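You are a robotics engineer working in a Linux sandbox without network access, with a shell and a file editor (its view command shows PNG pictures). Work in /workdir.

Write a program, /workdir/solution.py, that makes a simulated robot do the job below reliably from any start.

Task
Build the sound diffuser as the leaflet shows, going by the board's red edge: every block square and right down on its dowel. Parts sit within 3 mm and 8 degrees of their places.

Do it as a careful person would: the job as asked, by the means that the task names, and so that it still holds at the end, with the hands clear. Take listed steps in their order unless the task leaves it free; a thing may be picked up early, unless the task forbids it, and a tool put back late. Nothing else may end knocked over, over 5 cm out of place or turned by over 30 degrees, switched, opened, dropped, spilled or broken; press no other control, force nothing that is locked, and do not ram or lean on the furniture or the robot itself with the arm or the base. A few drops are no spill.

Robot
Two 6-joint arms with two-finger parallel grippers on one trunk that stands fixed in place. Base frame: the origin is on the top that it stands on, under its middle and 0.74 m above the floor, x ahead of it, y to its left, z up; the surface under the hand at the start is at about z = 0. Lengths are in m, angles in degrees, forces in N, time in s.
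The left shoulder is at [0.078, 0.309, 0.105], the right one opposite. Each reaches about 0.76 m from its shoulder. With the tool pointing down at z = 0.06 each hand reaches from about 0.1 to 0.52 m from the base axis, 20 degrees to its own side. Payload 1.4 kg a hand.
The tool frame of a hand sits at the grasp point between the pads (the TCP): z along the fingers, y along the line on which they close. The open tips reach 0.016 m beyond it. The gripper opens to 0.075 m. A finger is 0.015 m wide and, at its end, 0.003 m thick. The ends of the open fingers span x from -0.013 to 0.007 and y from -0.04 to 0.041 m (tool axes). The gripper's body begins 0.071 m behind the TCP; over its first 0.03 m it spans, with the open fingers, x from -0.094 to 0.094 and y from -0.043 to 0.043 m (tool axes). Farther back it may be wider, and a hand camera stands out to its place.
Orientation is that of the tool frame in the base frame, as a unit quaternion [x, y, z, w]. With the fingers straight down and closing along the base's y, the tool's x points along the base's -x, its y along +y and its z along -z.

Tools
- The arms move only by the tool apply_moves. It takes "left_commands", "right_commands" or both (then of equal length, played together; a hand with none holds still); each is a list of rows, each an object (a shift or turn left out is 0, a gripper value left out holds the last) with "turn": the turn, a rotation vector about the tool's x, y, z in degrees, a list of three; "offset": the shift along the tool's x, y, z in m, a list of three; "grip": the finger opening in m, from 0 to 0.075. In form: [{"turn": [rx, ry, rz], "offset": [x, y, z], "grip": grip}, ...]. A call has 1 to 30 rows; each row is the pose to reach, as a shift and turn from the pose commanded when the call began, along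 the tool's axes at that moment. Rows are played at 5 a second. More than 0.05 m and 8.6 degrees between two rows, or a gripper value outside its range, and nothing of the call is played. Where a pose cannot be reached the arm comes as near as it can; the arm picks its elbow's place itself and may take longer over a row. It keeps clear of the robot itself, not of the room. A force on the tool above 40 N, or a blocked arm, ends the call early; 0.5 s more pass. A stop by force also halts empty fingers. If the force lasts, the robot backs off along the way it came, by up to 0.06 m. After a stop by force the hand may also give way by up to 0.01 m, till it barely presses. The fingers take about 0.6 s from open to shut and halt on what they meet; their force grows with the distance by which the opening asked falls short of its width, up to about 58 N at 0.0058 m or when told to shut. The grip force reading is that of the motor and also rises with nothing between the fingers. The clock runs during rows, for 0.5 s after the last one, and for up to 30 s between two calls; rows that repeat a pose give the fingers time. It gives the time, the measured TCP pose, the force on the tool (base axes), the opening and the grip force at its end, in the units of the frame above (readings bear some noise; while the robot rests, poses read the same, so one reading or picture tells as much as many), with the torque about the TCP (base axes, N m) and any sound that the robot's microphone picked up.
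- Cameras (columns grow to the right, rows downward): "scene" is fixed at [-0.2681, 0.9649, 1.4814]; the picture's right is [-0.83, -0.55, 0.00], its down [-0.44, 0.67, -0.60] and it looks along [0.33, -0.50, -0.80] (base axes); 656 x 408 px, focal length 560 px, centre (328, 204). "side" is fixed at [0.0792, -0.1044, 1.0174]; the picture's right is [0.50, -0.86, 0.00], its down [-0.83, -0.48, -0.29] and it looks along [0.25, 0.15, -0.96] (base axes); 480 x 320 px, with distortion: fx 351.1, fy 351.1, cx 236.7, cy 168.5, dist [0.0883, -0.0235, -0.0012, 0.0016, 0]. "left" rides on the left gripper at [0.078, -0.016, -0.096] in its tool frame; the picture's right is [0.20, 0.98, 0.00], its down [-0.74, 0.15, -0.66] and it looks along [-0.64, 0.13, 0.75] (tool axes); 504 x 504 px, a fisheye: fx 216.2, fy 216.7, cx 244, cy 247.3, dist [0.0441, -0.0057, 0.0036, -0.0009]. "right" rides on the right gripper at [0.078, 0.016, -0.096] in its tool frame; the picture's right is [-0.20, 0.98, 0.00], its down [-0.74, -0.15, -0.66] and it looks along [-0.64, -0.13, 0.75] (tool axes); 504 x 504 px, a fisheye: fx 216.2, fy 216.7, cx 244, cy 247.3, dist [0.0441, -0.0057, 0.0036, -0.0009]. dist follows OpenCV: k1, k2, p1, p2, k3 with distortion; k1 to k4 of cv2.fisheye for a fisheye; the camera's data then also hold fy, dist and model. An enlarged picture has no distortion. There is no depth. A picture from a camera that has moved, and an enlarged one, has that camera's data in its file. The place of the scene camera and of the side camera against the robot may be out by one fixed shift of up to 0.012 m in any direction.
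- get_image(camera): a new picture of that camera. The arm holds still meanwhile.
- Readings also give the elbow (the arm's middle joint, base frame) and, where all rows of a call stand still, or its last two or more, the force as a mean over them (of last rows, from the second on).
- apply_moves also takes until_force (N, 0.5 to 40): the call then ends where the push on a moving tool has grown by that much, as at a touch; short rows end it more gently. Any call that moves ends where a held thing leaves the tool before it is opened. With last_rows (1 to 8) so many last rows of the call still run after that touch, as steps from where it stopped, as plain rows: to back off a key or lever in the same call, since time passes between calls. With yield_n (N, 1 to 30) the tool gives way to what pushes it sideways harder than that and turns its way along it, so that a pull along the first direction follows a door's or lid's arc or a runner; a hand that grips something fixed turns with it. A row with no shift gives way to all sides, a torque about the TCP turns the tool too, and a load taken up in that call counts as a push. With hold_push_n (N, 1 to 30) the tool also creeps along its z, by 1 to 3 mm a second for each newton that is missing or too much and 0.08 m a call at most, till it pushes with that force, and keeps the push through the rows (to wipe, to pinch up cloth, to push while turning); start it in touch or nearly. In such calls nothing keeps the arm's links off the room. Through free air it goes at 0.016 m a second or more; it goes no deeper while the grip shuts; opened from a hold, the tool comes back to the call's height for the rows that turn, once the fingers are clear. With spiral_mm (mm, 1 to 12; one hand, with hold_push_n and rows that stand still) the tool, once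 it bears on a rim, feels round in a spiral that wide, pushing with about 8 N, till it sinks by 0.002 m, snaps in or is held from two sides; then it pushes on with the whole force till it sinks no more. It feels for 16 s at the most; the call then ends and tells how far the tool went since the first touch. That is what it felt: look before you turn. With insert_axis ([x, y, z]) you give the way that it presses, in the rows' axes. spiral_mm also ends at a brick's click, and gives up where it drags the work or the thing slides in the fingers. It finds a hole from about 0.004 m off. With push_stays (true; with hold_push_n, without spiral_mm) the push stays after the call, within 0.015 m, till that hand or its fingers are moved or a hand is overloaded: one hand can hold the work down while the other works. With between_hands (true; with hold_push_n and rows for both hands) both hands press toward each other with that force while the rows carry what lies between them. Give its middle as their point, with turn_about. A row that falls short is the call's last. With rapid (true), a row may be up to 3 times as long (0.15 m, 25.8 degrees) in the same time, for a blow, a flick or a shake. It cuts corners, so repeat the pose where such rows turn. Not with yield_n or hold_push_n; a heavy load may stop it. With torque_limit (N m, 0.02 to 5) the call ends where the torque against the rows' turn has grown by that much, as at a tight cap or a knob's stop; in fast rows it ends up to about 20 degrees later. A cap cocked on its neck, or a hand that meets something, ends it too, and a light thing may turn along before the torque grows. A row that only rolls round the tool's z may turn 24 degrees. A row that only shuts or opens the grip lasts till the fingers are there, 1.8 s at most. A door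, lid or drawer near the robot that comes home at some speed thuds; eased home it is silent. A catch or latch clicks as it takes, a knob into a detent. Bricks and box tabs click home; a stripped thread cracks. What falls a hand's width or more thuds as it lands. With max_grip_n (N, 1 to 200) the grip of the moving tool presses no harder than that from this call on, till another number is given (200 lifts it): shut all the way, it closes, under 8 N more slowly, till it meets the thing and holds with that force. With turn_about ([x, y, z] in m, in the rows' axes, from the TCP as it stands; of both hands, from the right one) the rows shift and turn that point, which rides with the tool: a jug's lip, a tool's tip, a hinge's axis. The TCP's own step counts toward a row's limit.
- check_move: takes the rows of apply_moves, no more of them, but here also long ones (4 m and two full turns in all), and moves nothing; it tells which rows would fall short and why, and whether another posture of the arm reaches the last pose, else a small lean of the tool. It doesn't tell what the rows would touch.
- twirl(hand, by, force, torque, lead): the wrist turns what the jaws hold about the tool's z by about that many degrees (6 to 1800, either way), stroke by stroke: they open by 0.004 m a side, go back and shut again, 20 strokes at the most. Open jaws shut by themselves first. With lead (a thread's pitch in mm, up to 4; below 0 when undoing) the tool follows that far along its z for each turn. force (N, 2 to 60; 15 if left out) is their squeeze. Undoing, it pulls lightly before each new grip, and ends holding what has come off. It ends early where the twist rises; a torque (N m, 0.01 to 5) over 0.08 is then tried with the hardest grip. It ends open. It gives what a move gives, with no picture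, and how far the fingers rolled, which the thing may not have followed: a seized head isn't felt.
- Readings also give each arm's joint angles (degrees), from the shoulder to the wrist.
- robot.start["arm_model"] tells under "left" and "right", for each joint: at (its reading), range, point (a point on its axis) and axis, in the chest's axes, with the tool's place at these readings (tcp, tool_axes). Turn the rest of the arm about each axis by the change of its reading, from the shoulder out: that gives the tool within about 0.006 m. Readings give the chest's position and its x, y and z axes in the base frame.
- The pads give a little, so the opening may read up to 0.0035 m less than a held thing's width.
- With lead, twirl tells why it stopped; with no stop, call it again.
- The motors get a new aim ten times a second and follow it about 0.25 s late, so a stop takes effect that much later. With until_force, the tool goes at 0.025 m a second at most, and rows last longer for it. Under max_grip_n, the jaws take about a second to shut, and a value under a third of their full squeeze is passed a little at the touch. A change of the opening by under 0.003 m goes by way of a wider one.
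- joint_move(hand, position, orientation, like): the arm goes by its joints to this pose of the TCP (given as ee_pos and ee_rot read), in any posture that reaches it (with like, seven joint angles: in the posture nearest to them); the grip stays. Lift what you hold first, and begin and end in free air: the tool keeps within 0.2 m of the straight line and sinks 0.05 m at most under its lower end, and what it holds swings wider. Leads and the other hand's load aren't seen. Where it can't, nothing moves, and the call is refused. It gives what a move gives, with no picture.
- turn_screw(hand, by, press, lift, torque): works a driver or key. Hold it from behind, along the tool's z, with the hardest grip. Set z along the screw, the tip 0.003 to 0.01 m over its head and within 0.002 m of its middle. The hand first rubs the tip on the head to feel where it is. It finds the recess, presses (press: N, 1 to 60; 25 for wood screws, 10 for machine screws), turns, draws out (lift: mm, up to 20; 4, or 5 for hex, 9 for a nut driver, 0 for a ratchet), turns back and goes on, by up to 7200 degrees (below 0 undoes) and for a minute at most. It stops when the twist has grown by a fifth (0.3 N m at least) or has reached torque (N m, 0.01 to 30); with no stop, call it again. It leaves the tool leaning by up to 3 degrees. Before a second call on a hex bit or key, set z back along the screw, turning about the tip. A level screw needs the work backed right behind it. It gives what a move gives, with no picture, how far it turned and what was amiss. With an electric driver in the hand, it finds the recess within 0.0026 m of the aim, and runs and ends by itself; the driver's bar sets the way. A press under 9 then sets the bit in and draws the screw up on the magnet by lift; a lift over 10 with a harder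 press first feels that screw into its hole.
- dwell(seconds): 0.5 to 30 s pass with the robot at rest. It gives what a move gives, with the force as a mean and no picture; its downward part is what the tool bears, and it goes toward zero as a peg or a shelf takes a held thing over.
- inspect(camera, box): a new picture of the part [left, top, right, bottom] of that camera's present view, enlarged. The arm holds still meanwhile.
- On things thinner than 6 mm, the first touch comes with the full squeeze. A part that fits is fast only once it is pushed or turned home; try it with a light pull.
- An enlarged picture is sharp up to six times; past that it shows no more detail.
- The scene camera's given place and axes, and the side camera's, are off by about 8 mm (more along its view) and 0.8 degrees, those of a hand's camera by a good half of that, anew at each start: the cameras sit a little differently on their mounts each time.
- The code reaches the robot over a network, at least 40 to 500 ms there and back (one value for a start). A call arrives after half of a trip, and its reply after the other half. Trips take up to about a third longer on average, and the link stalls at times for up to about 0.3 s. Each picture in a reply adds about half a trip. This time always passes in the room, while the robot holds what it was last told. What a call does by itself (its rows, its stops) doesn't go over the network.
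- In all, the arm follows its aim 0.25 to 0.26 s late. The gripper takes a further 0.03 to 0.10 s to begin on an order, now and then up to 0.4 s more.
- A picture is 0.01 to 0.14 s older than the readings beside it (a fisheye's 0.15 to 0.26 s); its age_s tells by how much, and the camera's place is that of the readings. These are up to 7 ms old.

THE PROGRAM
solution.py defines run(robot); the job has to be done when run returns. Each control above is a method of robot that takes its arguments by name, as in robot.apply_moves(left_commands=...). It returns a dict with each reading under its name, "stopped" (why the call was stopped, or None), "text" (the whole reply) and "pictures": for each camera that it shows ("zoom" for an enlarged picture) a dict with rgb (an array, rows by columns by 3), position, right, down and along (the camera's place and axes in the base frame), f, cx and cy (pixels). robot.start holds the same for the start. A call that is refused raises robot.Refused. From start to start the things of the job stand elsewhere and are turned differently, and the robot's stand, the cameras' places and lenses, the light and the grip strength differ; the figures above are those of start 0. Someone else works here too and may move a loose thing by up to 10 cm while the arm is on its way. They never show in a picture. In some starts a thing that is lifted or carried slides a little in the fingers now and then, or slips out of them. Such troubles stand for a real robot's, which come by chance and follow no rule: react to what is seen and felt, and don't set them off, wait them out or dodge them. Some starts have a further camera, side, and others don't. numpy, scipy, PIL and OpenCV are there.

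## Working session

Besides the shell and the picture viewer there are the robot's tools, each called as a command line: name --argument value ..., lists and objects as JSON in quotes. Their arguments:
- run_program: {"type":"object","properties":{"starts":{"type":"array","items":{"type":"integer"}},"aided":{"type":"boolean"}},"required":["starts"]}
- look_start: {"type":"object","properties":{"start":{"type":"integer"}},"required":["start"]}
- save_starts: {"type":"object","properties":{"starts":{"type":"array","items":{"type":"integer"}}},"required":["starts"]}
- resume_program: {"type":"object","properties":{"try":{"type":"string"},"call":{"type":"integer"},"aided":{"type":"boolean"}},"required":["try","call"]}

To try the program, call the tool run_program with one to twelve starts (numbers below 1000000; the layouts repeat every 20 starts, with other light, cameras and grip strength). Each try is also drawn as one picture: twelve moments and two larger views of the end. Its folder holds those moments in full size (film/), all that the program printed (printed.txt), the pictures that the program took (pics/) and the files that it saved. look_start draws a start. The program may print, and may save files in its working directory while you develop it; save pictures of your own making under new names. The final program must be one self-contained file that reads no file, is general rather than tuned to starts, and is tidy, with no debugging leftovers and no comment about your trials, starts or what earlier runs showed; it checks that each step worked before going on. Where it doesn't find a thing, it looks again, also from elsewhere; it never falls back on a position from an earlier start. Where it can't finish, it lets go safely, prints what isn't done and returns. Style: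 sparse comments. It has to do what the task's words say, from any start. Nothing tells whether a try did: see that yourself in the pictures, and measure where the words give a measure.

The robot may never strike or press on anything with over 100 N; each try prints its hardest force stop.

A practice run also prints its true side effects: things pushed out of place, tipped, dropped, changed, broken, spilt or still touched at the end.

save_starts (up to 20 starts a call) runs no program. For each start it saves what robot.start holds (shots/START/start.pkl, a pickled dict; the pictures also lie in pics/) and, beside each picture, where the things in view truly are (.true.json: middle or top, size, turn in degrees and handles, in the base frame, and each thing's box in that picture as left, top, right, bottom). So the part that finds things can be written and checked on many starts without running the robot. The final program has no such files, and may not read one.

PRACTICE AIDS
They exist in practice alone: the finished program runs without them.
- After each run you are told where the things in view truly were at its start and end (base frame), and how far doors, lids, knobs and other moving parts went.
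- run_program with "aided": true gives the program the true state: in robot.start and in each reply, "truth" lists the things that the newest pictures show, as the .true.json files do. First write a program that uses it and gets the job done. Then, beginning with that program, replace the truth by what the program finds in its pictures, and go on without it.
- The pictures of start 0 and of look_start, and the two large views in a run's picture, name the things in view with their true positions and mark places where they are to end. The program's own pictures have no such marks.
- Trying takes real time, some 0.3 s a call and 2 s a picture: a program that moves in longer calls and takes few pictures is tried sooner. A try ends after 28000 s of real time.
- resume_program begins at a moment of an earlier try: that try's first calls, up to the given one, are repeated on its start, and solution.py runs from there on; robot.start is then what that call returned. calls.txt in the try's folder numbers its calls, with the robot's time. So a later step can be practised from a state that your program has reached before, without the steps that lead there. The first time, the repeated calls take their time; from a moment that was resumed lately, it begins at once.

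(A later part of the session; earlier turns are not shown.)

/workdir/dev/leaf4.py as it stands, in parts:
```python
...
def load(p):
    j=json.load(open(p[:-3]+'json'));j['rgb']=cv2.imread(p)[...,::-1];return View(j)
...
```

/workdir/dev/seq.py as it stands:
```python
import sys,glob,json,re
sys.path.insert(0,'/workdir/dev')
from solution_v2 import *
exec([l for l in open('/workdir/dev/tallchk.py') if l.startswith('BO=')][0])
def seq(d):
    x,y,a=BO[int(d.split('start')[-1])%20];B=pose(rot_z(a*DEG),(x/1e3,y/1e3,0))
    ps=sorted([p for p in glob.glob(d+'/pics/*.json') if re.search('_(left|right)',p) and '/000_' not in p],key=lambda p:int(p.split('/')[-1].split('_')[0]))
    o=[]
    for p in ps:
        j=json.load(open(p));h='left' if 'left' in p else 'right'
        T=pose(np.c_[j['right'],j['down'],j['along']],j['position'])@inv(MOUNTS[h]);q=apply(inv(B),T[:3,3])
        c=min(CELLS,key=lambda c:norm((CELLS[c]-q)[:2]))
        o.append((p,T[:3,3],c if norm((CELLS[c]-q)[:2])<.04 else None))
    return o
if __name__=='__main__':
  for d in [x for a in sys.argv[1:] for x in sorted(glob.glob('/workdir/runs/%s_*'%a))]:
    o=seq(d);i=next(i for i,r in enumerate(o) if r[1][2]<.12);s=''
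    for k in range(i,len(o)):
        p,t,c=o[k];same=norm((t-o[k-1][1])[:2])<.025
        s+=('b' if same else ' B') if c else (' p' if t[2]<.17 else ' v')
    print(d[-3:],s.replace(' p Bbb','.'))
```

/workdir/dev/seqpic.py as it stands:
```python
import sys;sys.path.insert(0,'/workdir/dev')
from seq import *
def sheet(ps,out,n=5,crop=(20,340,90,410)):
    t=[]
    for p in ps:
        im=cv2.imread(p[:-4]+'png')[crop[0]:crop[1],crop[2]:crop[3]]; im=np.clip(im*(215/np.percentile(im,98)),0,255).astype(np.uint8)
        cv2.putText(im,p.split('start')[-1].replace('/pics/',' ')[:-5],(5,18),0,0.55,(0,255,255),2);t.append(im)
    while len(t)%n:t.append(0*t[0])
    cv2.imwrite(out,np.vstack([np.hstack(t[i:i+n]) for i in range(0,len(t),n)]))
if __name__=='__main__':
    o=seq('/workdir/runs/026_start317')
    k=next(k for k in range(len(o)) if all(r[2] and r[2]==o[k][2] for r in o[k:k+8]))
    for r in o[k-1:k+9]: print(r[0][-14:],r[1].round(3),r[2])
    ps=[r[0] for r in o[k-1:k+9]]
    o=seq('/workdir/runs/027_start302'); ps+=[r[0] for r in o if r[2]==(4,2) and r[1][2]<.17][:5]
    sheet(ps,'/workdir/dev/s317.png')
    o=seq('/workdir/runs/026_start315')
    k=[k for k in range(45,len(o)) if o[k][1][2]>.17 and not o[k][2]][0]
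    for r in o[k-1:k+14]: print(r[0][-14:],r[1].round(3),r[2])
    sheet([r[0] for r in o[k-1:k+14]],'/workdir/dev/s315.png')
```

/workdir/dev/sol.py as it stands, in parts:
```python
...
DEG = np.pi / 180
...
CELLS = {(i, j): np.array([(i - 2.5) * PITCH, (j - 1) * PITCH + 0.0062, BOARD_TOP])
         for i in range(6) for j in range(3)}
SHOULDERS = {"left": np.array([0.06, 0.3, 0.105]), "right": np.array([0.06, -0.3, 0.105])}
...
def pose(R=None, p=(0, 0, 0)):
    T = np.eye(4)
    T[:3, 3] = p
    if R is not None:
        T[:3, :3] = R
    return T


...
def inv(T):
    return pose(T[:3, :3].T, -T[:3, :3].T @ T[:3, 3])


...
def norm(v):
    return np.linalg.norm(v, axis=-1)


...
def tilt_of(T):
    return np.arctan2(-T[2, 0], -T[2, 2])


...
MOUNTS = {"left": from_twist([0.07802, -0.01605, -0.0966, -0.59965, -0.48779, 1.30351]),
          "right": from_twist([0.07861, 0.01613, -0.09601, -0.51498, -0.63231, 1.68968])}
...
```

run_program --starts '[5010,5011,5012,5013,5014,5015,5016,5017,5018,5019]'

```text
start 5010: the program ran to its end; ended at 690 s after 384 calls; force stops 0; side effects: none; picture: runs/034_start5010/film.png
truly, at the start (base frame, m): diffuser board middle [0.309, 0.14, 0.018], turned 87.0 degrees; short diffuser block middle [0.287, 0.517, 0.019], turned -90.0 degrees; short diffuser block middle [0.268, -0.082, 0.019], turned -90.0 degrees; short diffuser block middle [0.284, 0.445, 0.019], turned -94.0 degrees; short diffuser block middle [0.272, -0.158, 0.019], turned -91.0 degrees; short diffuser block middle [0.288, 0.372, 0.019], turned -87.0 degrees; medium diffuser block middle [0.273, -0.23, 0.032], turned -89.0 degrees; medium diffuser block middle [0.357, 0.517, 0.032], turned -90.0 degrees; medium diffuser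 block middle [0.345, -0.081, 0.032], turned -92.0 degrees; medium diffuser block middle [0.36, 0.444, 0.032], turned -92.0 degrees; long diffuser block middle [0.346, -0.156, 0.044], turned -93.0 degrees; long diffuser block middle [0.357, 0.371, 0.044], turned -90.0 degrees; long diffuser block middle [0.352, -0.22, 0.044], turned -68.0 degrees; long diffuser block middle [0.428, 0.507, 0.044], turned -134.0 degrees; tall diffuser block middle [0.403, -0.062, 0.057], turned -63.0 degrees; tall diffuser block middle [0.431, 0.446, 0.057], turned -88.0 degrees
truly, at the end (base frame, m): diffuser board middle [0.309, 0.14, 0.018], turned 87.0 degrees; short diffuser block middle [0.339, 0.036, 0.036], turned 178.0 degrees; short diffuser block middle [0.347, 0.2, 0.036], turned -3.0 degrees; short diffuser block middle [0.3, 0.079, 0.036], turned -92.0 degrees; short diffuser block middle [0.261, 0.122, 0.036], turned -3.0 degrees; short diffuser block middle [0.304, 0.161, 0.036], turned -92.0 degrees; medium diffuser block middle [0.257, 0.04, 0.049], turned -3.0 degrees; medium diffuser block middle [0.266, 0.204, 0.049], turned -92.0 degrees; medium diffuser block middle [0.343, 0.119, 0.049], turned -3.0 degrees; medium diffuser block middle [0.308, 0.243, 0.049], turned -93.0 degrees; long diffuser block middle [0.341, 0.078, 0.061], turned -3.0 degrees; long diffuser block middle [0.349, 0.241, 0.061], turned -93.0 degrees; long diffuser block middle [0.263, 0.164, 0.061], turned -3.0 degrees; long diffuser block middle [0.303, 0.12, 0.061], turned -93.0 degrees; tall diffuser block middle [0.268, 0.245, 0.074], turned -3.0 degrees; tall diffuser block middle [0.307, 0.202, 0.074], turned -93.0 degrees

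start 5011: the program ran to its end; ended at 720 s after 376 calls; force stops 0; side effects: none; picture: runs/034_start5011/film.png
truly, at the start (base frame, m): diffuser board middle [0.27, 0.199, 0.018], turned -102.0 degrees; short diffuser block middle [0.269, 0.639, 0.015], turned -19.0 degrees; short diffuser block middle [0.238, -0.004, 0.019], turned -94.0 degrees; short diffuser block middle [0.234, 0.495, 0.019], turned -94.0 degrees; short diffuser block middle [0.237, -0.097, 0.019], turned -92.0 degrees; short diffuser block middle [0.238, 0.422, 0.019], turned -87.0 degrees; medium diffuser block middle [0.236, -0.169, 0.032], turned -90.0 degrees; medium diffuser block middle [0.307, 0.567, 0.032], turned -90.0 degrees; medium diffuser block middle [0.311, -0.021, 0.032], turned -93.0 degrees; medium diffuser block middle [0.31, 0.494, 0.032], turned -92.0 degrees; long diffuser block middle [0.31, -0.097, 0.044], turned -94.0 degrees; long diffuser block middle [0.307, 0.421, 0.044], turned -90.0 degrees; long diffuser block middle [0.308, -0.168, 0.044], turned -91.0 degrees; long diffuser block middle [0.381, 0.567, 0.044], turned -93.0 degrees; tall diffuser block middle [0.382, -0.023, 0.057], turned -88.0 degrees; tall diffuser block middle [0.381, 0.496, 0.057], turned -88.0 degrees
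truly, at the end (base frame, m): diffuser board middle [0.27, 0.199, 0.018], turned -102.0 degrees; short diffuser block middle [0.258, 0.306, 0.036], turned -13.0 degrees; short diffuser block middle [0.29, 0.258, 0.036], turned -101.0 degrees; short diffuser block middle [0.272, 0.177, 0.036], turned 168.0 degrees; short diffuser block middle [0.222, 0.147, 0.036], turned -12.0 degrees; short diffuser block middle [0.321, 0.209, 0.036], turned -102.0 degrees; medium diffuser block middle [0.254, 0.098, 0.049], turned -12.0 degrees; medium diffuser block middle [0.24, 0.227, 0.049], turned 167.0 degrees; medium diffuser block middle [0.338, 0.289, 0.049], turned -12.0 degrees; medium diffuser block middle [0.303, 0.128, 0.049], turned -102.0 degrees; long diffuser block middle [0.28, 0.217, 0.061], turned -102.0 degrees; long diffuser block middle [0.214, 0.107, 0.061], turned -102.0 degrees; long diffuser block middle [0.312, 0.169, 0.061], turned -12.0 degrees; long diffuser block middle [0.249, 0.267, 0.061], turned -102.0 degrees; tall diffuser block middle [0.33, 0.249, 0.074], turned -12.0 degrees; tall diffuser block middle [0.263, 0.138, 0.074], turned -102.0 degrees

start 5012: the program ran to its end; ended at 679 s after 400 calls; force stops 0; side effects: none; picture: runs/034_start5012/film.png
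truly, at the start (base frame, m): diffuser board middle [0.308, 0.101, 0.018], turned -3.0 degrees; short diffuser block middle [0.287, 0.517, 0.019], turned -90.0 degrees; short diffuser block middle [0.287, -0.11, 0.019], turned -93.0 degrees; short diffuser block middle [0.284, 0.445, 0.019], turned -94.0 degrees; short diffuser block middle [0.287, -0.186, 0.019], turned -94.0 degrees; short diffuser block middle [0.288, 0.372, 0.019], turned -87.0 degrees; medium diffuser block middle [0.284, -0.258, 0.032], turned -92.0 degrees; medium diffuser block middle [0.361, 0.534, 0.032], turned -8.0 degrees; medium diffuser block middle [0.351, -0.119, 0.032], turned 177.0 degrees; medium diffuser block middle [0.36, 0.444, 0.032], turned -92.0 degrees; long diffuser block middle [0.361, -0.187, 0.044], turned -96.0 degrees; long diffuser block middle [0.357, 0.371, 0.044], turned -90.0 degrees; long diffuser block middle [0.356, -0.258, 0.044], turned -93.0 degrees; long diffuser block middle [0.431, 0.517, 0.044], turned -93.0 degrees; tall diffuser block middle [0.434, -0.116, 0.057], turned -89.0 degrees; tall diffuser block middle [0.431, 0.446, 0.057], turned -88.0 degrees
truly, at the end (base frame, m): diffuser board middle [0.308, 0.101, 0.018], turned -3.0 degrees; short diffuser block middle [0.368, 0.062, 0.036], turned -93.0 degrees; short diffuser block middle [0.247, 0.11, 0.036], turned 3.0 degrees; short diffuser block middle [0.329, 0.106, 0.036], turned -93.0 degrees; short diffuser block middle [0.204, 0.072, 0.036], turned -3.0 degrees; short diffuser block middle [0.29, 0.149, 0.036], turned -93.0 degrees; medium diffuser block middle [0.208, 0.154, 0.049], turned -3.0 degrees; medium diffuser block middle [0.286, 0.067, 0.049], turned -94.0 degrees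; medium diffuser block middle [0.372, 0.144, 0.049], turned -93.0 degrees; medium diffuser block middle [0.411, 0.101, 0.049], turned -93.0 degrees; long diffuser block middle [0.409, 0.06, 0.061], turned -3.0 degrees; long diffuser block middle [0.331, 0.147, 0.061], turned -93.0 degrees; long diffuser block middle [0.288, 0.108, 0.061], turned -4.0 degrees; long diffuser block middle [0.245, 0.069, 0.061], turned -92.0 degrees; tall diffuser block middle [0.249, 0.151, 0.074], turned -4.0 degrees; tall diffuser block middle [0.37, 0.104, 0.074], turned -93.0 degrees

start 5013: the program ran to its end; ended at 592 s after 370 calls; force stops 0; side effects: none; picture: runs/034_start5013/film.png
truly, at the start (base frame, m): diffuser board middle [0.243, 0.178, 0.018], turned -98.0 degrees; short diffuser block middle [0.237, 0.567, 0.019], turned -90.0 degrees; short diffuser block middle [0.242, -0.05, 0.019], turned -93.0 degrees; short diffuser block middle [0.234, 0.495, 0.019], turned -94.0 degrees; short diffuser block middle [0.242, -0.125, 0.019], turned -94.0 degrees; short diffuser block middle [0.238, 0.422, 0.019], turned -87.0 degrees; medium diffuser block middle [0.239, -0.198, 0.032], turned -92.0 degrees; medium diffuser block middle [0.307, 0.567, 0.032], turned -90.0 degrees; medium diffuser block middle [0.318, -0.052, 0.032], turned -95.0 degrees; medium diffuser block middle [0.31, 0.494, 0.032], turned -92.0 degrees; long diffuser block middle [0.316, -0.127, 0.044], turned -96.0 degrees; long diffuser block middle [0.323, 0.425, 0.044], turned -86.0 degrees; long diffuser block middle [0.32, -0.189, 0.044], turned 120.0 degrees; long diffuser block middle [0.381, 0.567, 0.044], turned -93.0 degrees; tall diffuser block middle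 [0.389, -0.056, 0.057], turned -89.0 degrees; tall diffuser block middle [0.381, 0.496, 0.057], turned -88.0 degrees
truly, at the end (base frame, m): diffuser board middle [0.243, 0.178, 0.018], turned -98.0 degrees; short diffuser block middle [0.222, 0.284, 0.036], turned -99.0 degrees; short diffuser block middle [0.257, 0.237, 0.036], turned -8.0 degrees; short diffuser block middle [0.246, 0.157, 0.036], turned 172.0 degrees; short diffuser block middle [0.199, 0.121, 0.036], turned -8.0 degrees; short diffuser block middle [0.292, 0.191, 0.036], turned -99.0 degrees; medium diffuser block middle [0.235, 0.075, 0.049], turned -8.0 degrees; medium diffuser block middle [0.281, 0.11, 0.049], turned 171.0 degrees; medium diffuser block middle [0.304, 0.272, 0.049], turned -98.0 degrees; medium diffuser block middle [0.211, 0.203, 0.049], turned -97.0 degrees; long diffuser block middle [0.252, 0.197, 0.061], turned -98.0 degrees; long diffuser block middle [0.194, 0.081, 0.061], turned -98.0 degrees; long diffuser block middle [0.286, 0.151, 0.061], turned 172.0 degrees; long diffuser block middle [0.216, 0.243, 0.061], turned -98.0 degrees; tall diffuser block middle [0.298, 0.232, 0.074], turned -8.0 degrees; tall diffuser block middle [0.263, 0.278, 0.074], turned -98.0 degrees

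start 5014: the program ran to its end; ended at 658 s after 393 calls; force stops 0; side effects: none; picture: runs/034_start5014/film.png
truly, at the start (base frame, m): diffuser board middle [0.305, 0.19, 0.018], turned 180.0 degrees; short diffuser block middle [0.287, 0.517, 0.019], turned -90.0 degrees; short diffuser block middle [0.285, -0.067, 0.019], turned -93.0 degrees; short diffuser block middle [0.284, 0.445, 0.019], turned -94.0 degrees; short diffuser block middle [0.284, -0.143, 0.019], turned -95.0 degrees; short diffuser block middle [0.288, 0.372, 0.019], turned -87.0 degrees; medium diffuser block middle [0.28, -0.215, 0.032], turned -93.0 degrees; medium diffuser block middle [0.357, 0.517, 0.032], turned -90.0 degrees; medium diffuser block middle [0.361, -0.07, 0.032], turned -96.0 degrees; medium diffuser block middle [0.36, 0.444, 0.032], turned -92.0 degrees; long diffuser block middle [0.358, -0.145, 0.044], turned -96.0 degrees; long diffuser block middle [0.357, 0.371, 0.044], turned -90.0 degrees; long diffuser block middle [0.352, -0.216, 0.044], turned -94.0 degrees; long diffuser block middle [0.431, 0.517, 0.044], turned -93.0 degrees; tall diffuser block middle [0.432, -0.075, 0.057], turned -90.0 degrees; tall diffuser block middle [0.431, 0.446, 0.057], turned -88.0 degrees
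truly, at the end (base frame, m): diffuser board middle [0.305, 0.189, 0.018], turned 180.0 degrees; short diffuser block middle [0.285, 0.184, 0.036], turned 180.0 degrees; short diffuser block middle [0.408, 0.224, 0.036], turned 0.0 degrees; short diffuser block middle [0.244, 0.225, 0.036], turned -90.0 degrees; short diffuser block middle [0.325, 0.142, 0.036], turned -1.0 degrees; short diffuser block middle [0.367, 0.183, 0.036], turned -91.0 degrees; medium diffuser block middle [0.203, 0.184, 0.049], turned -1.0 degrees; medium diffuser block middle [0.407, 0.142, 0.049], turned -90.0 degrees; medium diffuser block middle [0.244, 0.143, 0.049], turned 0.0 degrees; medium diffuser block middle [0.326, 0.224, 0.049], turned -90.0 degrees; long diffuser block middle [0.326, 0.183, 0.061], turned 0.0 degrees; long diffuser block middle [0.367, 0.224, 0.061], turned -90.0 degrees; long diffuser block middle [0.203, 0.225, 0.061], turned 0.0 degrees; long diffuser block middle [0.285, 0.143, 0.061], turned -91.0 degrees; tall diffuser block middle [0.244, 0.184, 0.074], turned -1.0 degrees; tall diffuser block middle [0.285, 0.225, 0.074], turned -91.0 degrees

start 5015: the program ran to its end; ended at 662 s after 361 calls; force stops 0; side effects: none; picture: runs/034_start5015/film.png
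truly, at the start (base frame, m): diffuser board middle [0.274, 0.094, 0.018], turned 96.0 degrees; short diffuser block middle [0.193, 0.48, 0.019], turned 36.0 degrees; short diffuser block middle [0.185, -0.127, 0.019], turned -92.0 degrees; short diffuser block middle [0.184, 0.395, 0.019], turned -94.0 degrees; short diffuser block middle [0.186, -0.203, 0.019], turned -93.0 degrees; short diffuser block middle [0.188, 0.322, 0.019], turned -87.0 degrees; medium diffuser block middle [0.184, -0.275, 0.032], turned -91.0 degrees; medium diffuser block middle [0.262, 0.478, 0.032], turned 76.0 degrees; medium diffuser block middle [0.262, -0.128, 0.032], turned -94.0 degrees; medium diffuser block middle [0.26, 0.394, 0.032], turned -92.0 degrees; long diffuser block middle [0.26, -0.204, 0.044], turned -95.0 degrees; long diffuser block middle [0.257, 0.321, 0.044], turned -90.0 degrees; long diffuser block middle [0.257, -0.275, 0.044], turned -92.0 degrees; long diffuser block middle [0.331, 0.467, 0.044], turned -93.0 degrees; tall diffuser block middle [0.333, -0.131, 0.057], turned -88.0 degrees; tall diffuser block middle [0.331, 0.396, 0.057], turned -88.0 degrees
truly, at the end (base frame, m): diffuser board middle [0.274, 0.094, 0.018], turned 96.0 degrees; short diffuser block middle [0.302, 0.159, 0.036], turned 6.0 degrees; short diffuser block middle [0.275, 0.032, 0.036], turned -84.0 degrees; short diffuser block middle [0.32, -0.004, 0.036], turned 96.0 degrees; short diffuser block middle [0.23, 0.069, 0.036], turned 6.0 degrees; short diffuser block middle [0.266, 0.114, 0.036], turned -173.0 degrees; medium diffuser block middle [0.239, -0.013, 0.049], turned -84.0 degrees; medium diffuser block middle [0.311, 0.077, 0.049], turned -84.0 degrees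; medium diffuser block middle [0.221, 0.15, 0.049], turned 7.0 degrees; medium diffuser block middle [0.257, 0.195, 0.049], turned -83.0 degrees; long diffuser block middle [0.316, 0.037, 0.061], turned 7.0 degrees; long diffuser block middle [0.298, 0.2, 0.061], turned -84.0 degrees; long diffuser block middle [0.225, 0.11, 0.061], turned -83.0 degrees; long diffuser block middle [0.271, 0.074, 0.061], turned -174.0 degrees; tall diffuser block middle [0.307, 0.119, 0.074], turned 6.0 degrees; tall diffuser block middle [0.262, 0.155, 0.074], turned -84.0 degrees

start 5016: the program ran to its end; ended at 651 s after 392 calls; force stops 0; side effects: none; picture: runs/034_start5016/film.png
truly, at the start (base frame, m): diffuser board middle [0.285, 0.146, 0.018], turned 163.0 degrees; short diffuser block middle [0.287, 0.517, 0.019], turned -90.0 degrees; short diffuser block middle [0.29, -0.079, 0.019], turned -93.0 degrees; short diffuser block middle [0.284, 0.445, 0.019], turned -94.0 degrees; short diffuser block middle [0.29, -0.155, 0.019], turned -94.0 degrees; short diffuser block middle [0.288, 0.372, 0.019], turned -87.0 degrees; medium diffuser block middle [0.286, -0.227, 0.032], turned -92.0 degrees; medium diffuser block middle [0.357, 0.517, 0.032], turned -90.0 degrees; medium diffuser block middle [0.367, -0.082, 0.032], turned -96.0 degrees; medium diffuser block middle [0.351, 0.451, 0.032], turned -25.0 degrees; long diffuser block middle [0.364, -0.157, 0.044], turned -96.0 degrees; long diffuser block middle [0.357, 0.371, 0.044], turned -90.0 degrees; long diffuser block middle [0.359, -0.228, 0.044], turned -93.0 degrees; long diffuser block middle [0.431, 0.517, 0.044], turned -93.0 degrees; tall diffuser block middle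 [0.438, -0.086, 0.057], turned -90.0 degrees; tall diffuser block middle [0.431, 0.446, 0.057], turned -88.0 degrees
truly, at the end (base frame, m): diffuser board middle [0.285, 0.146, 0.018], turned 163.0 degrees; short diffuser block middle [0.29, 0.095, 0.036], turned -107.0 degrees; short diffuser block middle [0.393, 0.149, 0.036], turned -16.0 degrees; short diffuser block middle [0.341, 0.122, 0.036], turned -107.0 degrees; short diffuser block middle [0.263, 0.146, 0.036], turned -17.0 degrees; short diffuser block middle [0.236, 0.198, 0.036], turned -107.0 degrees; medium diffuser block middle [0.185, 0.17, 0.049], turned -17.0 degrees; medium diffuser block middle [0.369, 0.071, 0.049], turned -106.0 degrees; medium diffuser block middle [0.212, 0.119, 0.049], turned -17.0 degrees; medium diffuser block middle [0.314, 0.174, 0.049], turned -17.0 degrees; long diffuser block middle [0.197, 0.21, 0.061], turned -17.0 degrees; long diffuser block middle [0.354, 0.161, 0.061], turned -107.0 degrees; long diffuser block middle [0.303, 0.134, 0.061], turned -17.0 degrees; long diffuser block middle [0.251, 0.107, 0.061], turned -107.0 degrees; tall diffuser block middle [0.224, 0.158, 0.074], turned -17.0 degrees; tall diffuser block middle [0.381, 0.11, 0.074], turned -107.0 degrees

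start 5017: the program ran to its end; ended at 593 s after 369 calls; force stops 0; side effects: none; picture: runs/034_start5017/film.png
truly, at the start (base frame, m): diffuser board middle [0.32, 0.15, 0.018], turned -98.0 degrees; short diffuser block middle [0.287, 0.517, 0.019], turned -90.0 degrees; short diffuser block middle [0.294, -0.064, 0.019], turned -93.0 degrees; short diffuser block middle [0.284, 0.445, 0.019], turned -94.0 degrees; short diffuser block middle [0.294, -0.14, 0.019], turned -94.0 degrees; short diffuser block middle [0.288, 0.372, 0.019], turned -87.0 degrees; medium diffuser block middle [0.29, -0.212, 0.032], turned -92.0 degrees; medium diffuser block middle [0.357, 0.517, 0.032], turned -90.0 degrees; medium diffuser block middle [0.375, -0.052, 0.032], turned 112.0 degrees; medium diffuser block middle [0.36, 0.444, 0.032], turned -92.0 degrees; long diffuser block middle [0.378, -0.14, 0.044], turned 60.0 degrees; long diffuser block middle [0.354, 0.356, 0.044], turned 129.0 degrees; long diffuser block middle [0.363, -0.213, 0.044], turned -93.0 degrees; long diffuser block middle [0.425, 0.529, 0.044], turned 147.0 degrees; tall diffuser block middle [0.441, -0.071, 0.057], turned -89.0 degrees; tall diffuser block middle [0.431, 0.446, 0.057], turned -88.0 degrees
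truly, at the end (base frame, m): diffuser board middle [0.32, 0.15, 0.018], turned -98.0 degrees; short diffuser block middle [0.277, 0.094, 0.036], turned -98.0 degrees; short diffuser block middle [0.335, 0.21, 0.036], turned -8.0 degrees; short diffuser block middle [0.323, 0.129, 0.036], turned -98.0 degrees; short diffuser block middle [0.301, 0.256, 0.036], turned -8.0 degrees; short diffuser block middle [0.37, 0.163, 0.036], turned -98.0 degrees; medium diffuser block middle [0.311, 0.048, 0.049], turned -9.0 degrees; medium diffuser block middle [0.289, 0.175, 0.049], turned -98.0 degrees; medium diffuser block middle [0.357, 0.082, 0.049], turned 172.0 degrees; medium diffuser block middle [0.382, 0.245, 0.049], turned -98.0 degrees; long diffuser block middle [0.329, 0.169, 0.061], turned 81.0 degrees; long diffuser block middle [0.271, 0.054, 0.061], turned 82.0 degrees; long diffuser block middle [0.364, 0.123, 0.061], turned -8.0 degrees; long diffuser block middle [0.295, 0.216, 0.061], turned 81.0 degrees; tall diffuser block middle [0.317, 0.089, 0.074], turned -8.0 degrees; tall diffuser block middle [0.376, 0.204, 0.074], turned -99.0 degrees

start 5018: the program ran to its end; ended at 664 s after 385 calls; force stops 0; side effects: none; picture: runs/034_start5018/film.png
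truly, at the start (base frame, m): diffuser board middle [0.21, 0.196, 0.018], turned -90.0 degrees; short diffuser block middle [0.187, 0.567, 0.019], turned -90.0 degrees; short diffuser block middle [0.181, -0.046, 0.019], turned -89.0 degrees; short diffuser block middle [0.184, 0.495, 0.019], turned -94.0 degrees; short diffuser block middle [0.186, -0.122, 0.019], turned -90.0 degrees; short diffuser block middle [0.188, 0.422, 0.019], turned -87.0 degrees; medium diffuser block middle [0.188, -0.194, 0.032], turned -88.0 degrees; medium diffuser block middle [0.257, 0.567, 0.032], turned -90.0 degrees; medium diffuser block middle [0.257, -0.043, 0.032], turned -91.0 degrees; medium diffuser block middle [0.26, 0.494, 0.032], turned -92.0 degrees; long diffuser block middle [0.243, -0.112, 0.044], turned -101.0 degrees; long diffuser block middle [0.257, 0.421, 0.044], turned -90.0 degrees; long diffuser block middle [0.26, -0.19, 0.044], turned -89.0 degrees; long diffuser block middle [0.331, 0.567, 0.044], turned -93.0 degrees; tall diffuser block middle [0.328, -0.042, 0.057], turned -85.0 degrees; tall diffuser block middle [0.331, 0.496, 0.057], turned -88.0 degrees
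truly, at the end (base frame, m): diffuser board middle [0.21, 0.196, 0.018], turned -90.0 degrees; short diffuser block middle [0.215, 0.258, 0.036], turned 91.0 degrees; short diffuser block middle [0.257, 0.217, 0.036], turned 1.0 degrees; short diffuser block middle [0.174, 0.299, 0.036], turned 89.0 degrees; short diffuser block middle [0.175, 0.134, 0.036], turned 1.0 degrees; short diffuser block middle [0.216, 0.176, 0.036], turned -89.0 degrees; medium diffuser block middle [0.217, 0.094, 0.049], turned 0.0 degrees; medium diffuser block middle [0.256, 0.299, 0.049], turned -180.0 degrees; medium diffuser block middle [0.175, 0.217, 0.049], turned -89.0 degrees; medium diffuser block middle [0.257, 0.135, 0.049], turned -89.0 degrees; long diffuser block middle [0.175, 0.257, 0.061], turned 1.0 degrees; long diffuser block middle [0.176, 0.093, 0.061], turned -89.0 degrees; long diffuser block middle [0.257, 0.176, 0.061], turned -89.0 degrees; long diffuser block middle [0.216, 0.217, 0.061], turned -89.0 degrees; tall diffuser block middle [0.215, 0.299, 0.074], turned 1.0 degrees; tall diffuser block middle [0.175, 0.176, 0.074], turned -89.0 degrees

start 5019: the program ran to its end; ended at 586 s after 372 calls; force stops 0; side effects: none; picture: runs/034_start5019/film.png
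truly, at the start (base frame, m): diffuser board middle [0.324, 0.147, 0.018], turned -94.0 degrees; short diffuser block middle [0.287, 0.517, 0.019], turned -90.0 degrees; short diffuser block middle [0.295, -0.086, 0.019], turned -90.0 degrees; short diffuser block middle [0.284, 0.445, 0.019], turned -94.0 degrees; short diffuser block middle [0.298, -0.161, 0.019], turned -92.0 degrees; short diffuser block middle [0.288, 0.372, 0.019], turned -87.0 degrees; medium diffuser block middle [0.298, -0.234, 0.032], turned -89.0 degrees; medium diffuser block middle [0.357, 0.517, 0.032], turned -90.0 degrees; medium diffuser block middle [0.372, -0.085, 0.032], turned -93.0 degrees; medium diffuser block middle [0.36, 0.444, 0.032], turned -92.0 degrees; long diffuser block middle [0.366, -0.153, 0.044], turned 11.0 degrees; long diffuser block middle [0.357, 0.371, 0.044], turned -90.0 degrees; long diffuser block middle [0.37, -0.231, 0.044], turned -91.0 degrees; long diffuser block middle [0.431, 0.517, 0.044], turned -93.0 degrees; tall diffuser block middle [0.443, -0.086, 0.057], turned -87.0 degrees; tall diffuser block middle [0.431, 0.446, 0.057], turned -88.0 degrees
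truly, at the end (base frame, m): diffuser board middle [0.324, 0.147, 0.018], turned -94.0 degrees; short diffuser block middle [0.329, 0.126, 0.036], turned -94.0 degrees; short diffuser block middle [0.296, 0.252, 0.036], turned -4.0 degrees; short diffuser block middle [0.372, 0.164, 0.036], turned -94.0 degrees; short diffuser block middle [0.285, 0.088, 0.036], turned -4.0 degrees; short diffuser block middle [0.334, 0.208, 0.036], turned -94.0 degrees; medium diffuser block middle [0.323, 0.045, 0.049], turned -4.0 degrees; medium diffuser block middle [0.367, 0.083, 0.049], turned -94.0 degrees; medium diffuser block middle [0.291, 0.17, 0.049], turned -4.0 degrees; medium diffuser block middle [0.379, 0.246, 0.049], turned -94.0 degrees; long diffuser block middle [0.332, 0.167, 0.061], turned 86.0 degrees; long diffuser block middle [0.293, 0.211, 0.061], turned -94.0 degrees; long diffuser block middle [0.282, 0.047, 0.061], turned -94.0 degrees; long diffuser block middle [0.37, 0.124, 0.061], turned -94.0 degrees; tall diffuser block middle [0.326, 0.086, 0.074], turned -4.0 degrees; tall diffuser block middle [0.376, 0.205, 0.074], turned -94.0 degrees
```

```bash
cd /workdir; cat runs/034_*/printed.txt; python3 dev/seq.py 034; python3 dev/tallchk.py 034 | tail -10; python3 - <<'E'
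import sys;sys.path.insert(0,'/workdir/dev')
from seqpic import *
o=seq('/workdir/runs/034_start5012')
i=next(i for i,r in enumerate(o) if r[1][2]<.12)
print(' '.join('%s:%s'%(r[0].split('/')[-1][:5],'%d%d'%r[2] if r[2] else '-') for r in o[i:]))
ps=[o[k][0] for k in range(i,len(o)-1) if o[k][2] and not o[k+1][2]]
sheet(ps[:20],'/workdir/dev/s.png',5,(20,300,110,390))
E
```

```text
010 ...........bb....... B B
011 . p v v v................. B B
012 ..........bb......bbbb.. B B
013 .................. B B
014 ................ p p. p p. B B
015 .... p p..............b B
016 ..........bb.bb....... B B
017 .................. B B
018 .bb................ p p. Bb
019 ...........bb....... B B
010 view [0.91 0.92] tall: max 0.8 mm 0.7 deg, least support 0.87
011 view [0.95 0.97] tall: max 1.0 mm 0.7 deg, least support 0.84
012 view [0.92 0.92] tall: max 0.7 mm 0.7 deg, least support 0.90
013 view [0.94 0.98] tall: max 1.1 mm 0.6 deg, least support 0.90
014 view [0.92 0.95] tall: max 1.0 mm 1.3 deg, least support 0.90
015 view [0.88 0.88] tall: max 0.9 mm 0.8 deg, least support 0.78
016 view [0.94 0.92] tall: max 0.9 mm 1.3 deg, least support 0.82
017 view [0.94 0.96] tall: max 0.5 mm 1.3 deg, least support 0.84
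018 view [0.92 0.88] tall: max 1.2 mm 1.7 deg, least support 0.94
019 view [0.95 0.94] tall: max 0.6 mm 0.9 deg, least support 0.79
072_r:- 079_r:00 082_r:00 088_r:00 091_r:- 098_r:11 101_r:11 106_r:11 110_l:- 116_l:22 120_l:22 126_l:22 128_l:- 135_l:31 138_l:31 144_l:31 146_l:- 153_l:40 157_l:40 161_l:40 165_r:- 172_r:02 175_r:02 180_r:02 184_l:- 191_l:42 194_l:42 200_l:42 203_l:- 209_l:51 212_l:51 217_l:51 219_l:- 226_l:20 230_l:20 236_l:20 240_r:- 246_r:21 249_r:21 254_r:21 257_r:21 264_r:21 266_r:- 273_r:50 276_r:50 280_r:50 284_l:- 290_l:32 293_l:32 301_l:32 303_l:- 310_l:10 313_l:10 322_l:10 325_r:- 332_r:01 335_r:01 339_r:01 341_r:- 347_r:30 351_r:30 358_r:30 360_r:- 366_r:11 370_r:12 377_r:11 380_r:12 394_r:12 399_r:12 405_r:12 408_l:- 415_l:52 418_l:52 422_l:52 424_l:- 430_l:41 433_l:41 441_l:41 443_l:22 445_l:11
```

View /workdir/dev/s.png

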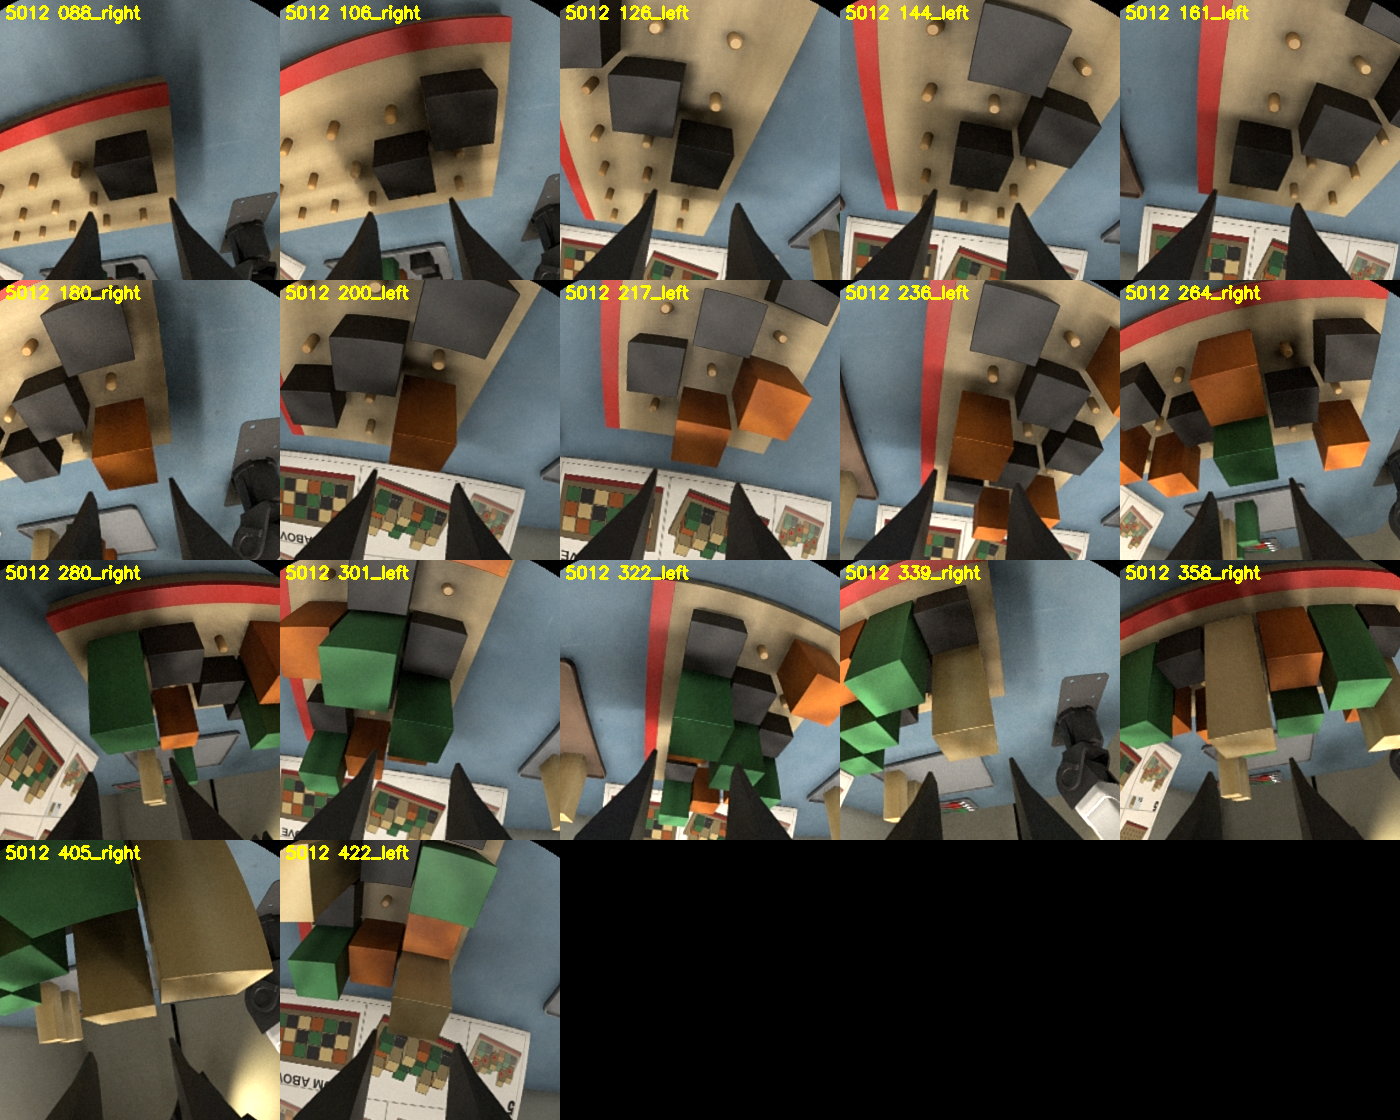

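```bash
cd /workdir; python3 - <<'E'
import sys;sys.path.insert(0,'/workdir/dev')
from seqpic import *
o=seq('/workdir/runs/034_start5012')
ps=[r for r in o if 360<=int(r[0].split('/')[-1][:3])<=405]
for r in ps: print(r[0][-14:],r[1].round(4))
sheet([r[0] for r in ps],'/workdir/dev/s.png',4,(0,360,60,440))
E
grep -n "" runs/034_start5012/calls.txt | sed -n 325,368p | cut -c1-150
```

```text
360_right.json [ 0.4344 -0.117   0.1435]
366_right.json [0.2499 0.1288 0.2543]
370_right.json [0.2519 0.1421 0.138 ]
377_right.json [0.2484 0.1303 0.2557]
380_right.json [0.2519 0.1431 0.1383]
394_right.json [0.2538 0.1369 0.2493]
399_right.json [0.2519 0.1466 0.1378]
405_right.json [0.2541 0.1477 0.157 ]
325:325 560.3 s apply_moves
326:326 564.6 s apply_moves
327:327 564.7 s get_image
328:328 565.9 s apply_moves
329:329 566.7 s apply_moves
330:330 567.6 s apply_moves
331:331 569.7 s apply_moves
332:332 572.4 s apply_moves
333:333 574.1 s apply_moves
334:334 574.2 s get_image
335:335 575.8 s apply_moves
336:336 580.0 s apply_moves
337:337 580.2 s get_image
338:338 581.4 s apply_moves
339:339 583.4 s apply_moves
340:340 584.5 s apply_moves
341:341 585.4 s apply_moves
342:342 586.3 s apply_moves
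343:343 588.3 s apply_moves
344:344 589.4 s apply_moves
345:345 590.3 s apply_moves
346:346 591.2 s apply_moves
347:347 593.2 s apply_moves
348:348 596.1 s apply_moves
349:349 597.6 s apply_moves
350:350 597.8 s get_image
351:351 599.3 s apply_moves
352:352 600.2 s apply_moves
353:353 601.1 s apply_moves
354:354 605.4 s apply_moves
355:355 605.5 s get_image
356:356 606.7 s apply_moves
357:357 607.5 s apply_moves
358:358 609.6 s apply_moves
359:359 611.0 s apply_moves
360:360 612.5 s apply_moves
361:361 612.7 s get_image
362:362 618.5 s apply_moves
363:363 621.6 s apply_moves
364:364 621.8 s get_image
365:365 622.8 s apply_moves
366:366 624.7 s apply_moves
367:367 626.3 s apply_moves
368:368 627.4 s apply_moves
```

View /workdir/dev/s.png

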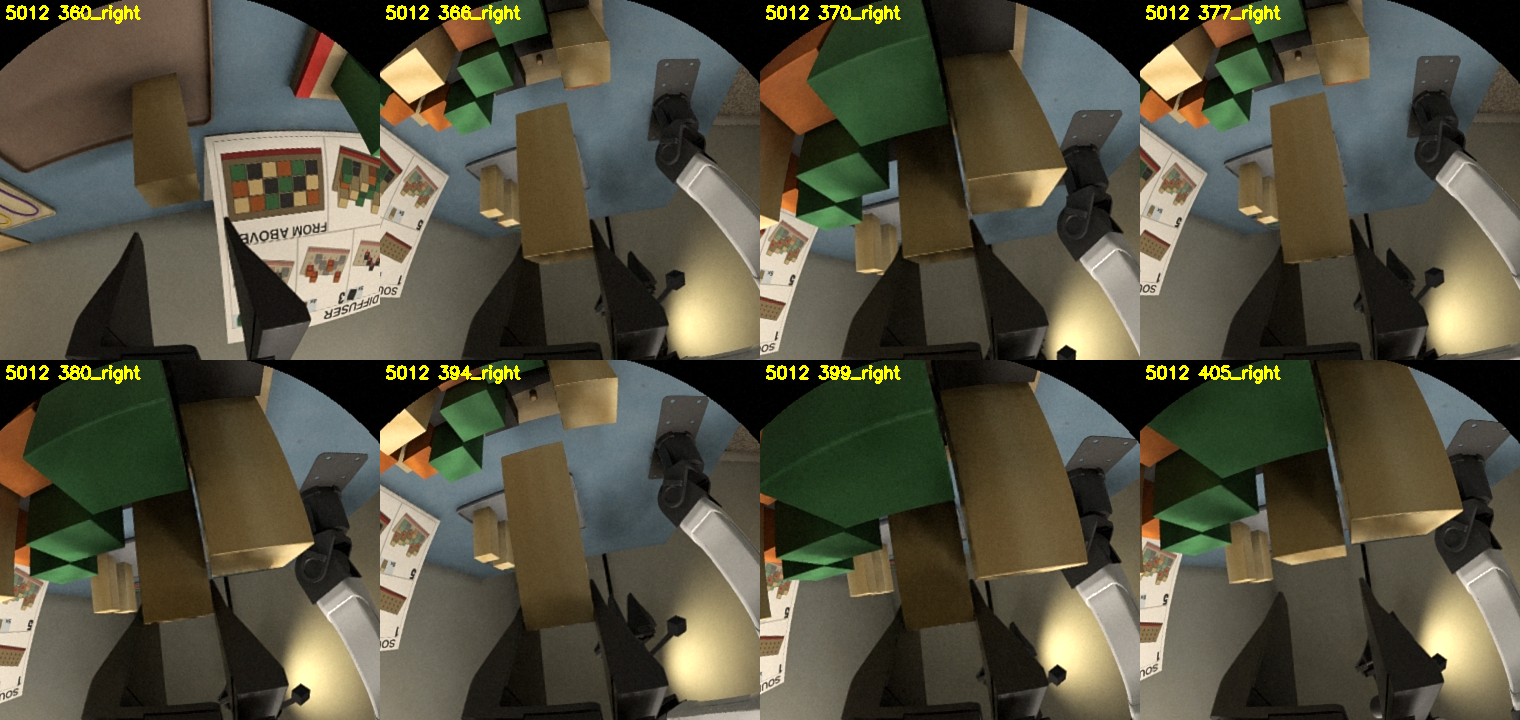

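```bash
cd /workdir; cat > dev/tiltstat.py <<'E'
import sys;sys.path.insert(0,'/workdir/dev')
from seq import *
import collections
PL={(i,j):'KGOWKG/WKGKWO/OWKGOW'.split('/')[j][i] for i,j in CELLS}
R=[]
for d in [x for a in sys.argv[1:] for x in sorted(glob.glob('/workdir/runs/%s_*'%a))]:
    if d.endswith('032_start4419'): continue
    o=seq(d)
    try:i=next(i for i,r in enumerate(o) if r[1][2]<.12)
    except StopIteration: continue
    k=i
    while k<len(o):
        if not o[k][2] and o[k][1][2]<.17 and k+3<len(o) and o[k+1][2] and norm((o[k+2][1]-o[k+1][1])[:2])<.035:
            e=k+2
            while e+1<len(o) and o[e+1][2] and norm((o[e+1][1]-o[e][1])[:2])<.035: e+=1
            n=(e-k-1)//2
            p=o[k+2][0];j=json.load(open(p));h='left' if 'left' in p else 'right'
            T=pose(np.c_[j['right'],j['down'],j['along']],j['position'])@inv(MOUNTS[h])
            c=o[k+2][2]
            if c and n: R.append((d[-4:],h,c,PL[c],tilt_of(T)/DEG,norm((T[:3,3]-SHOULDERS[h])[:2]),n))
            k=e+1
        else:k+=1
print(len(R),collections.Counter(r[-1] for r in R))
for kind in 'KOGW':
    print(kind,[('%d-%d'%(a,b),sum(r[-1]>1 for r in R if r[3]==kind and a<=r[4]<b),sum(1 for r in R if r[3]==kind and a<=r[4]<b)) for a,b in((-40,0),(0,12),(12,17),(17,23),(23,28),(28,34),(34,60))])
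print([(a,sum(r[-1]>1 for r in R if a<=r[5]<a+.05),sum(1 for r in R if a<=r[5]<a+.05)) for a in np.arange(.1,.6,.05).round(2).tolist()])
print([(c,sum(r[-1]>1 for r in R if r[2]==c)) for c in CELLS])
for r in R:
    if r[-1]>2: print(r)
E
python3 dev/tiltstat.py 022 023 024 025 026 027 031 032 034
```

```text
1434 Counter({1: 1362, 2: 69, 3: 2, 4: 1})
K [('-40-0', 4, 7), ('0-12', 0, 5), ('12-17', 0, 28), ('17-23', 2, 306), ('23-28', 0, 54), ('28-34', 0, 0), ('34-60', 0, 0)]
O [('-40-0', 0, 0), ('0-12', 0, 7), ('12-17', 0, 35), ('17-23', 0, 199), ('23-28', 0, 50), ('28-34', 1, 11), ('34-60', 4, 19)]
G [('-40-0', 0, 0), ('0-12', 0, 4), ('12-17', 0, 23), ('17-23', 0, 115), ('23-28', 3, 70), ('28-34', 2, 29), ('34-60', 15, 78)]
W [('-40-0', 0, 0), ('0-12', 0, 0), ('12-17', 0, 0), ('17-23', 0, 27), ('23-28', 5, 106), ('28-34', 8, 112), ('34-60', 28, 149)]
[(0.1, 4, 23), (0.15, 7, 116), (0.2, 15, 232), (0.25, 10, 286), (0.3, 4, 209), (0.35, 2, 137), (0.4, 3, 163), (0.45, 14, 175), (0.5, 12, 89), (0.55, 1, 4)]
[((0, 0), 5), ((0, 1), 14), ((0, 2), 1), ((1, 0), 2), ((1, 1), 0), ((1, 2), 6), ((2, 0), 3), ((2, 1), 10), ((2, 2), 0), ((3, 0), 13), ((3, 1), 0), ((3, 2), 6), ((4, 0), 1), ((4, 1), 7), ((4, 2), 0), ((5, 0), 2), ((5, 1), 1), ((5, 2), 1)]
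('t178', 'left', (0, 0), 'K', np.float64(-25.534856485996343), np.float64(0.11541210369241285), 3)
('t317', 'left', (2, 1), 'G', np.float64(43.38533493487295), np.float64(0.3032077118637034), 4)
('5012', 'right', (1, 2), 'W', np.float64(37.20400084914076), np.float64(0.4819374744431565), 3)
```

```bash
cd /workdir; cat dev/retry.py; cat dev/audit.py | head -60; ls runs/02[2-9]*/dbg.txt runs/030*/dbg.txt | cut -c6-8 | uniq -c
```

```text
import sys,glob,re
for f in [x for a in sys.argv[1:] for x in sorted(glob.glob('/workdir/runs/%s*/dbg.txt'%a))]:
    for seg in re.split(r'\n(?=left |right )',open(f).read()):
        if seg.count('    hover')>1 or seg.count('    home')>1:
            print(f.split('/')[-2],'\n'.join(l[:24] if 'STOP' in l else l[:110] for l in seg.split('\n') if not re.match(r'\s+(board \d|hole|doubt|block|gripped|rim)',l)))
import sys,glob,re,numpy as np
for f in [x for a in sys.argv[1:] for x in sorted(glob.glob('/workdir/runs/%s*/dbg.txt'%a))]:
    L=open(f).read().split('\n');num=lambda l:[float(x) for x in re.findall(r'-?\d+\.?\d*',l)]
    g=lambda k:np.array([num(l) for l in L if re.match(r'\s+%s +[\[\d]'%k,l)])
    b,ld,bl,p,h,dw=g('board'),g('load'),g('block'),g('placed'),g('home'),g('hover')
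    mv=[float(re.search(r'merit (\S+)',l)[1]) for l in L if 'merit' in l]
    print(f.split('/')[-2],'moves',len(mv),'minmerit',min(mv),'hovers',len(dw),'threads',len(h),'| board',b[:,0].min(),np.abs(b[:,2:5]).max(),'again',sum('board again' in l for l in L),'| load',ld[:,0].min(),'again',sum('load again' in l for l in L),'| block',(bl[:,0]+bl[:,1]).min().round(2),np.abs(bl[:,3:]).max(),'| placed',p[:,0].min(),np.linalg.norm(p[:,2:5],axis=1).max().round(1),np.abs(p[:,7]).max(),'| home',np.linalg.norm(h[h[:,2]<3,:2],axis=1).max().round(1),'| stock',[int(num(l)[0]) for l in L if 'stock' in l])
      6 022
     10 023
      5 024
     10 025
      4 028ls: cannot access 'runs/030*/dbg.txt': No such file or directory
```

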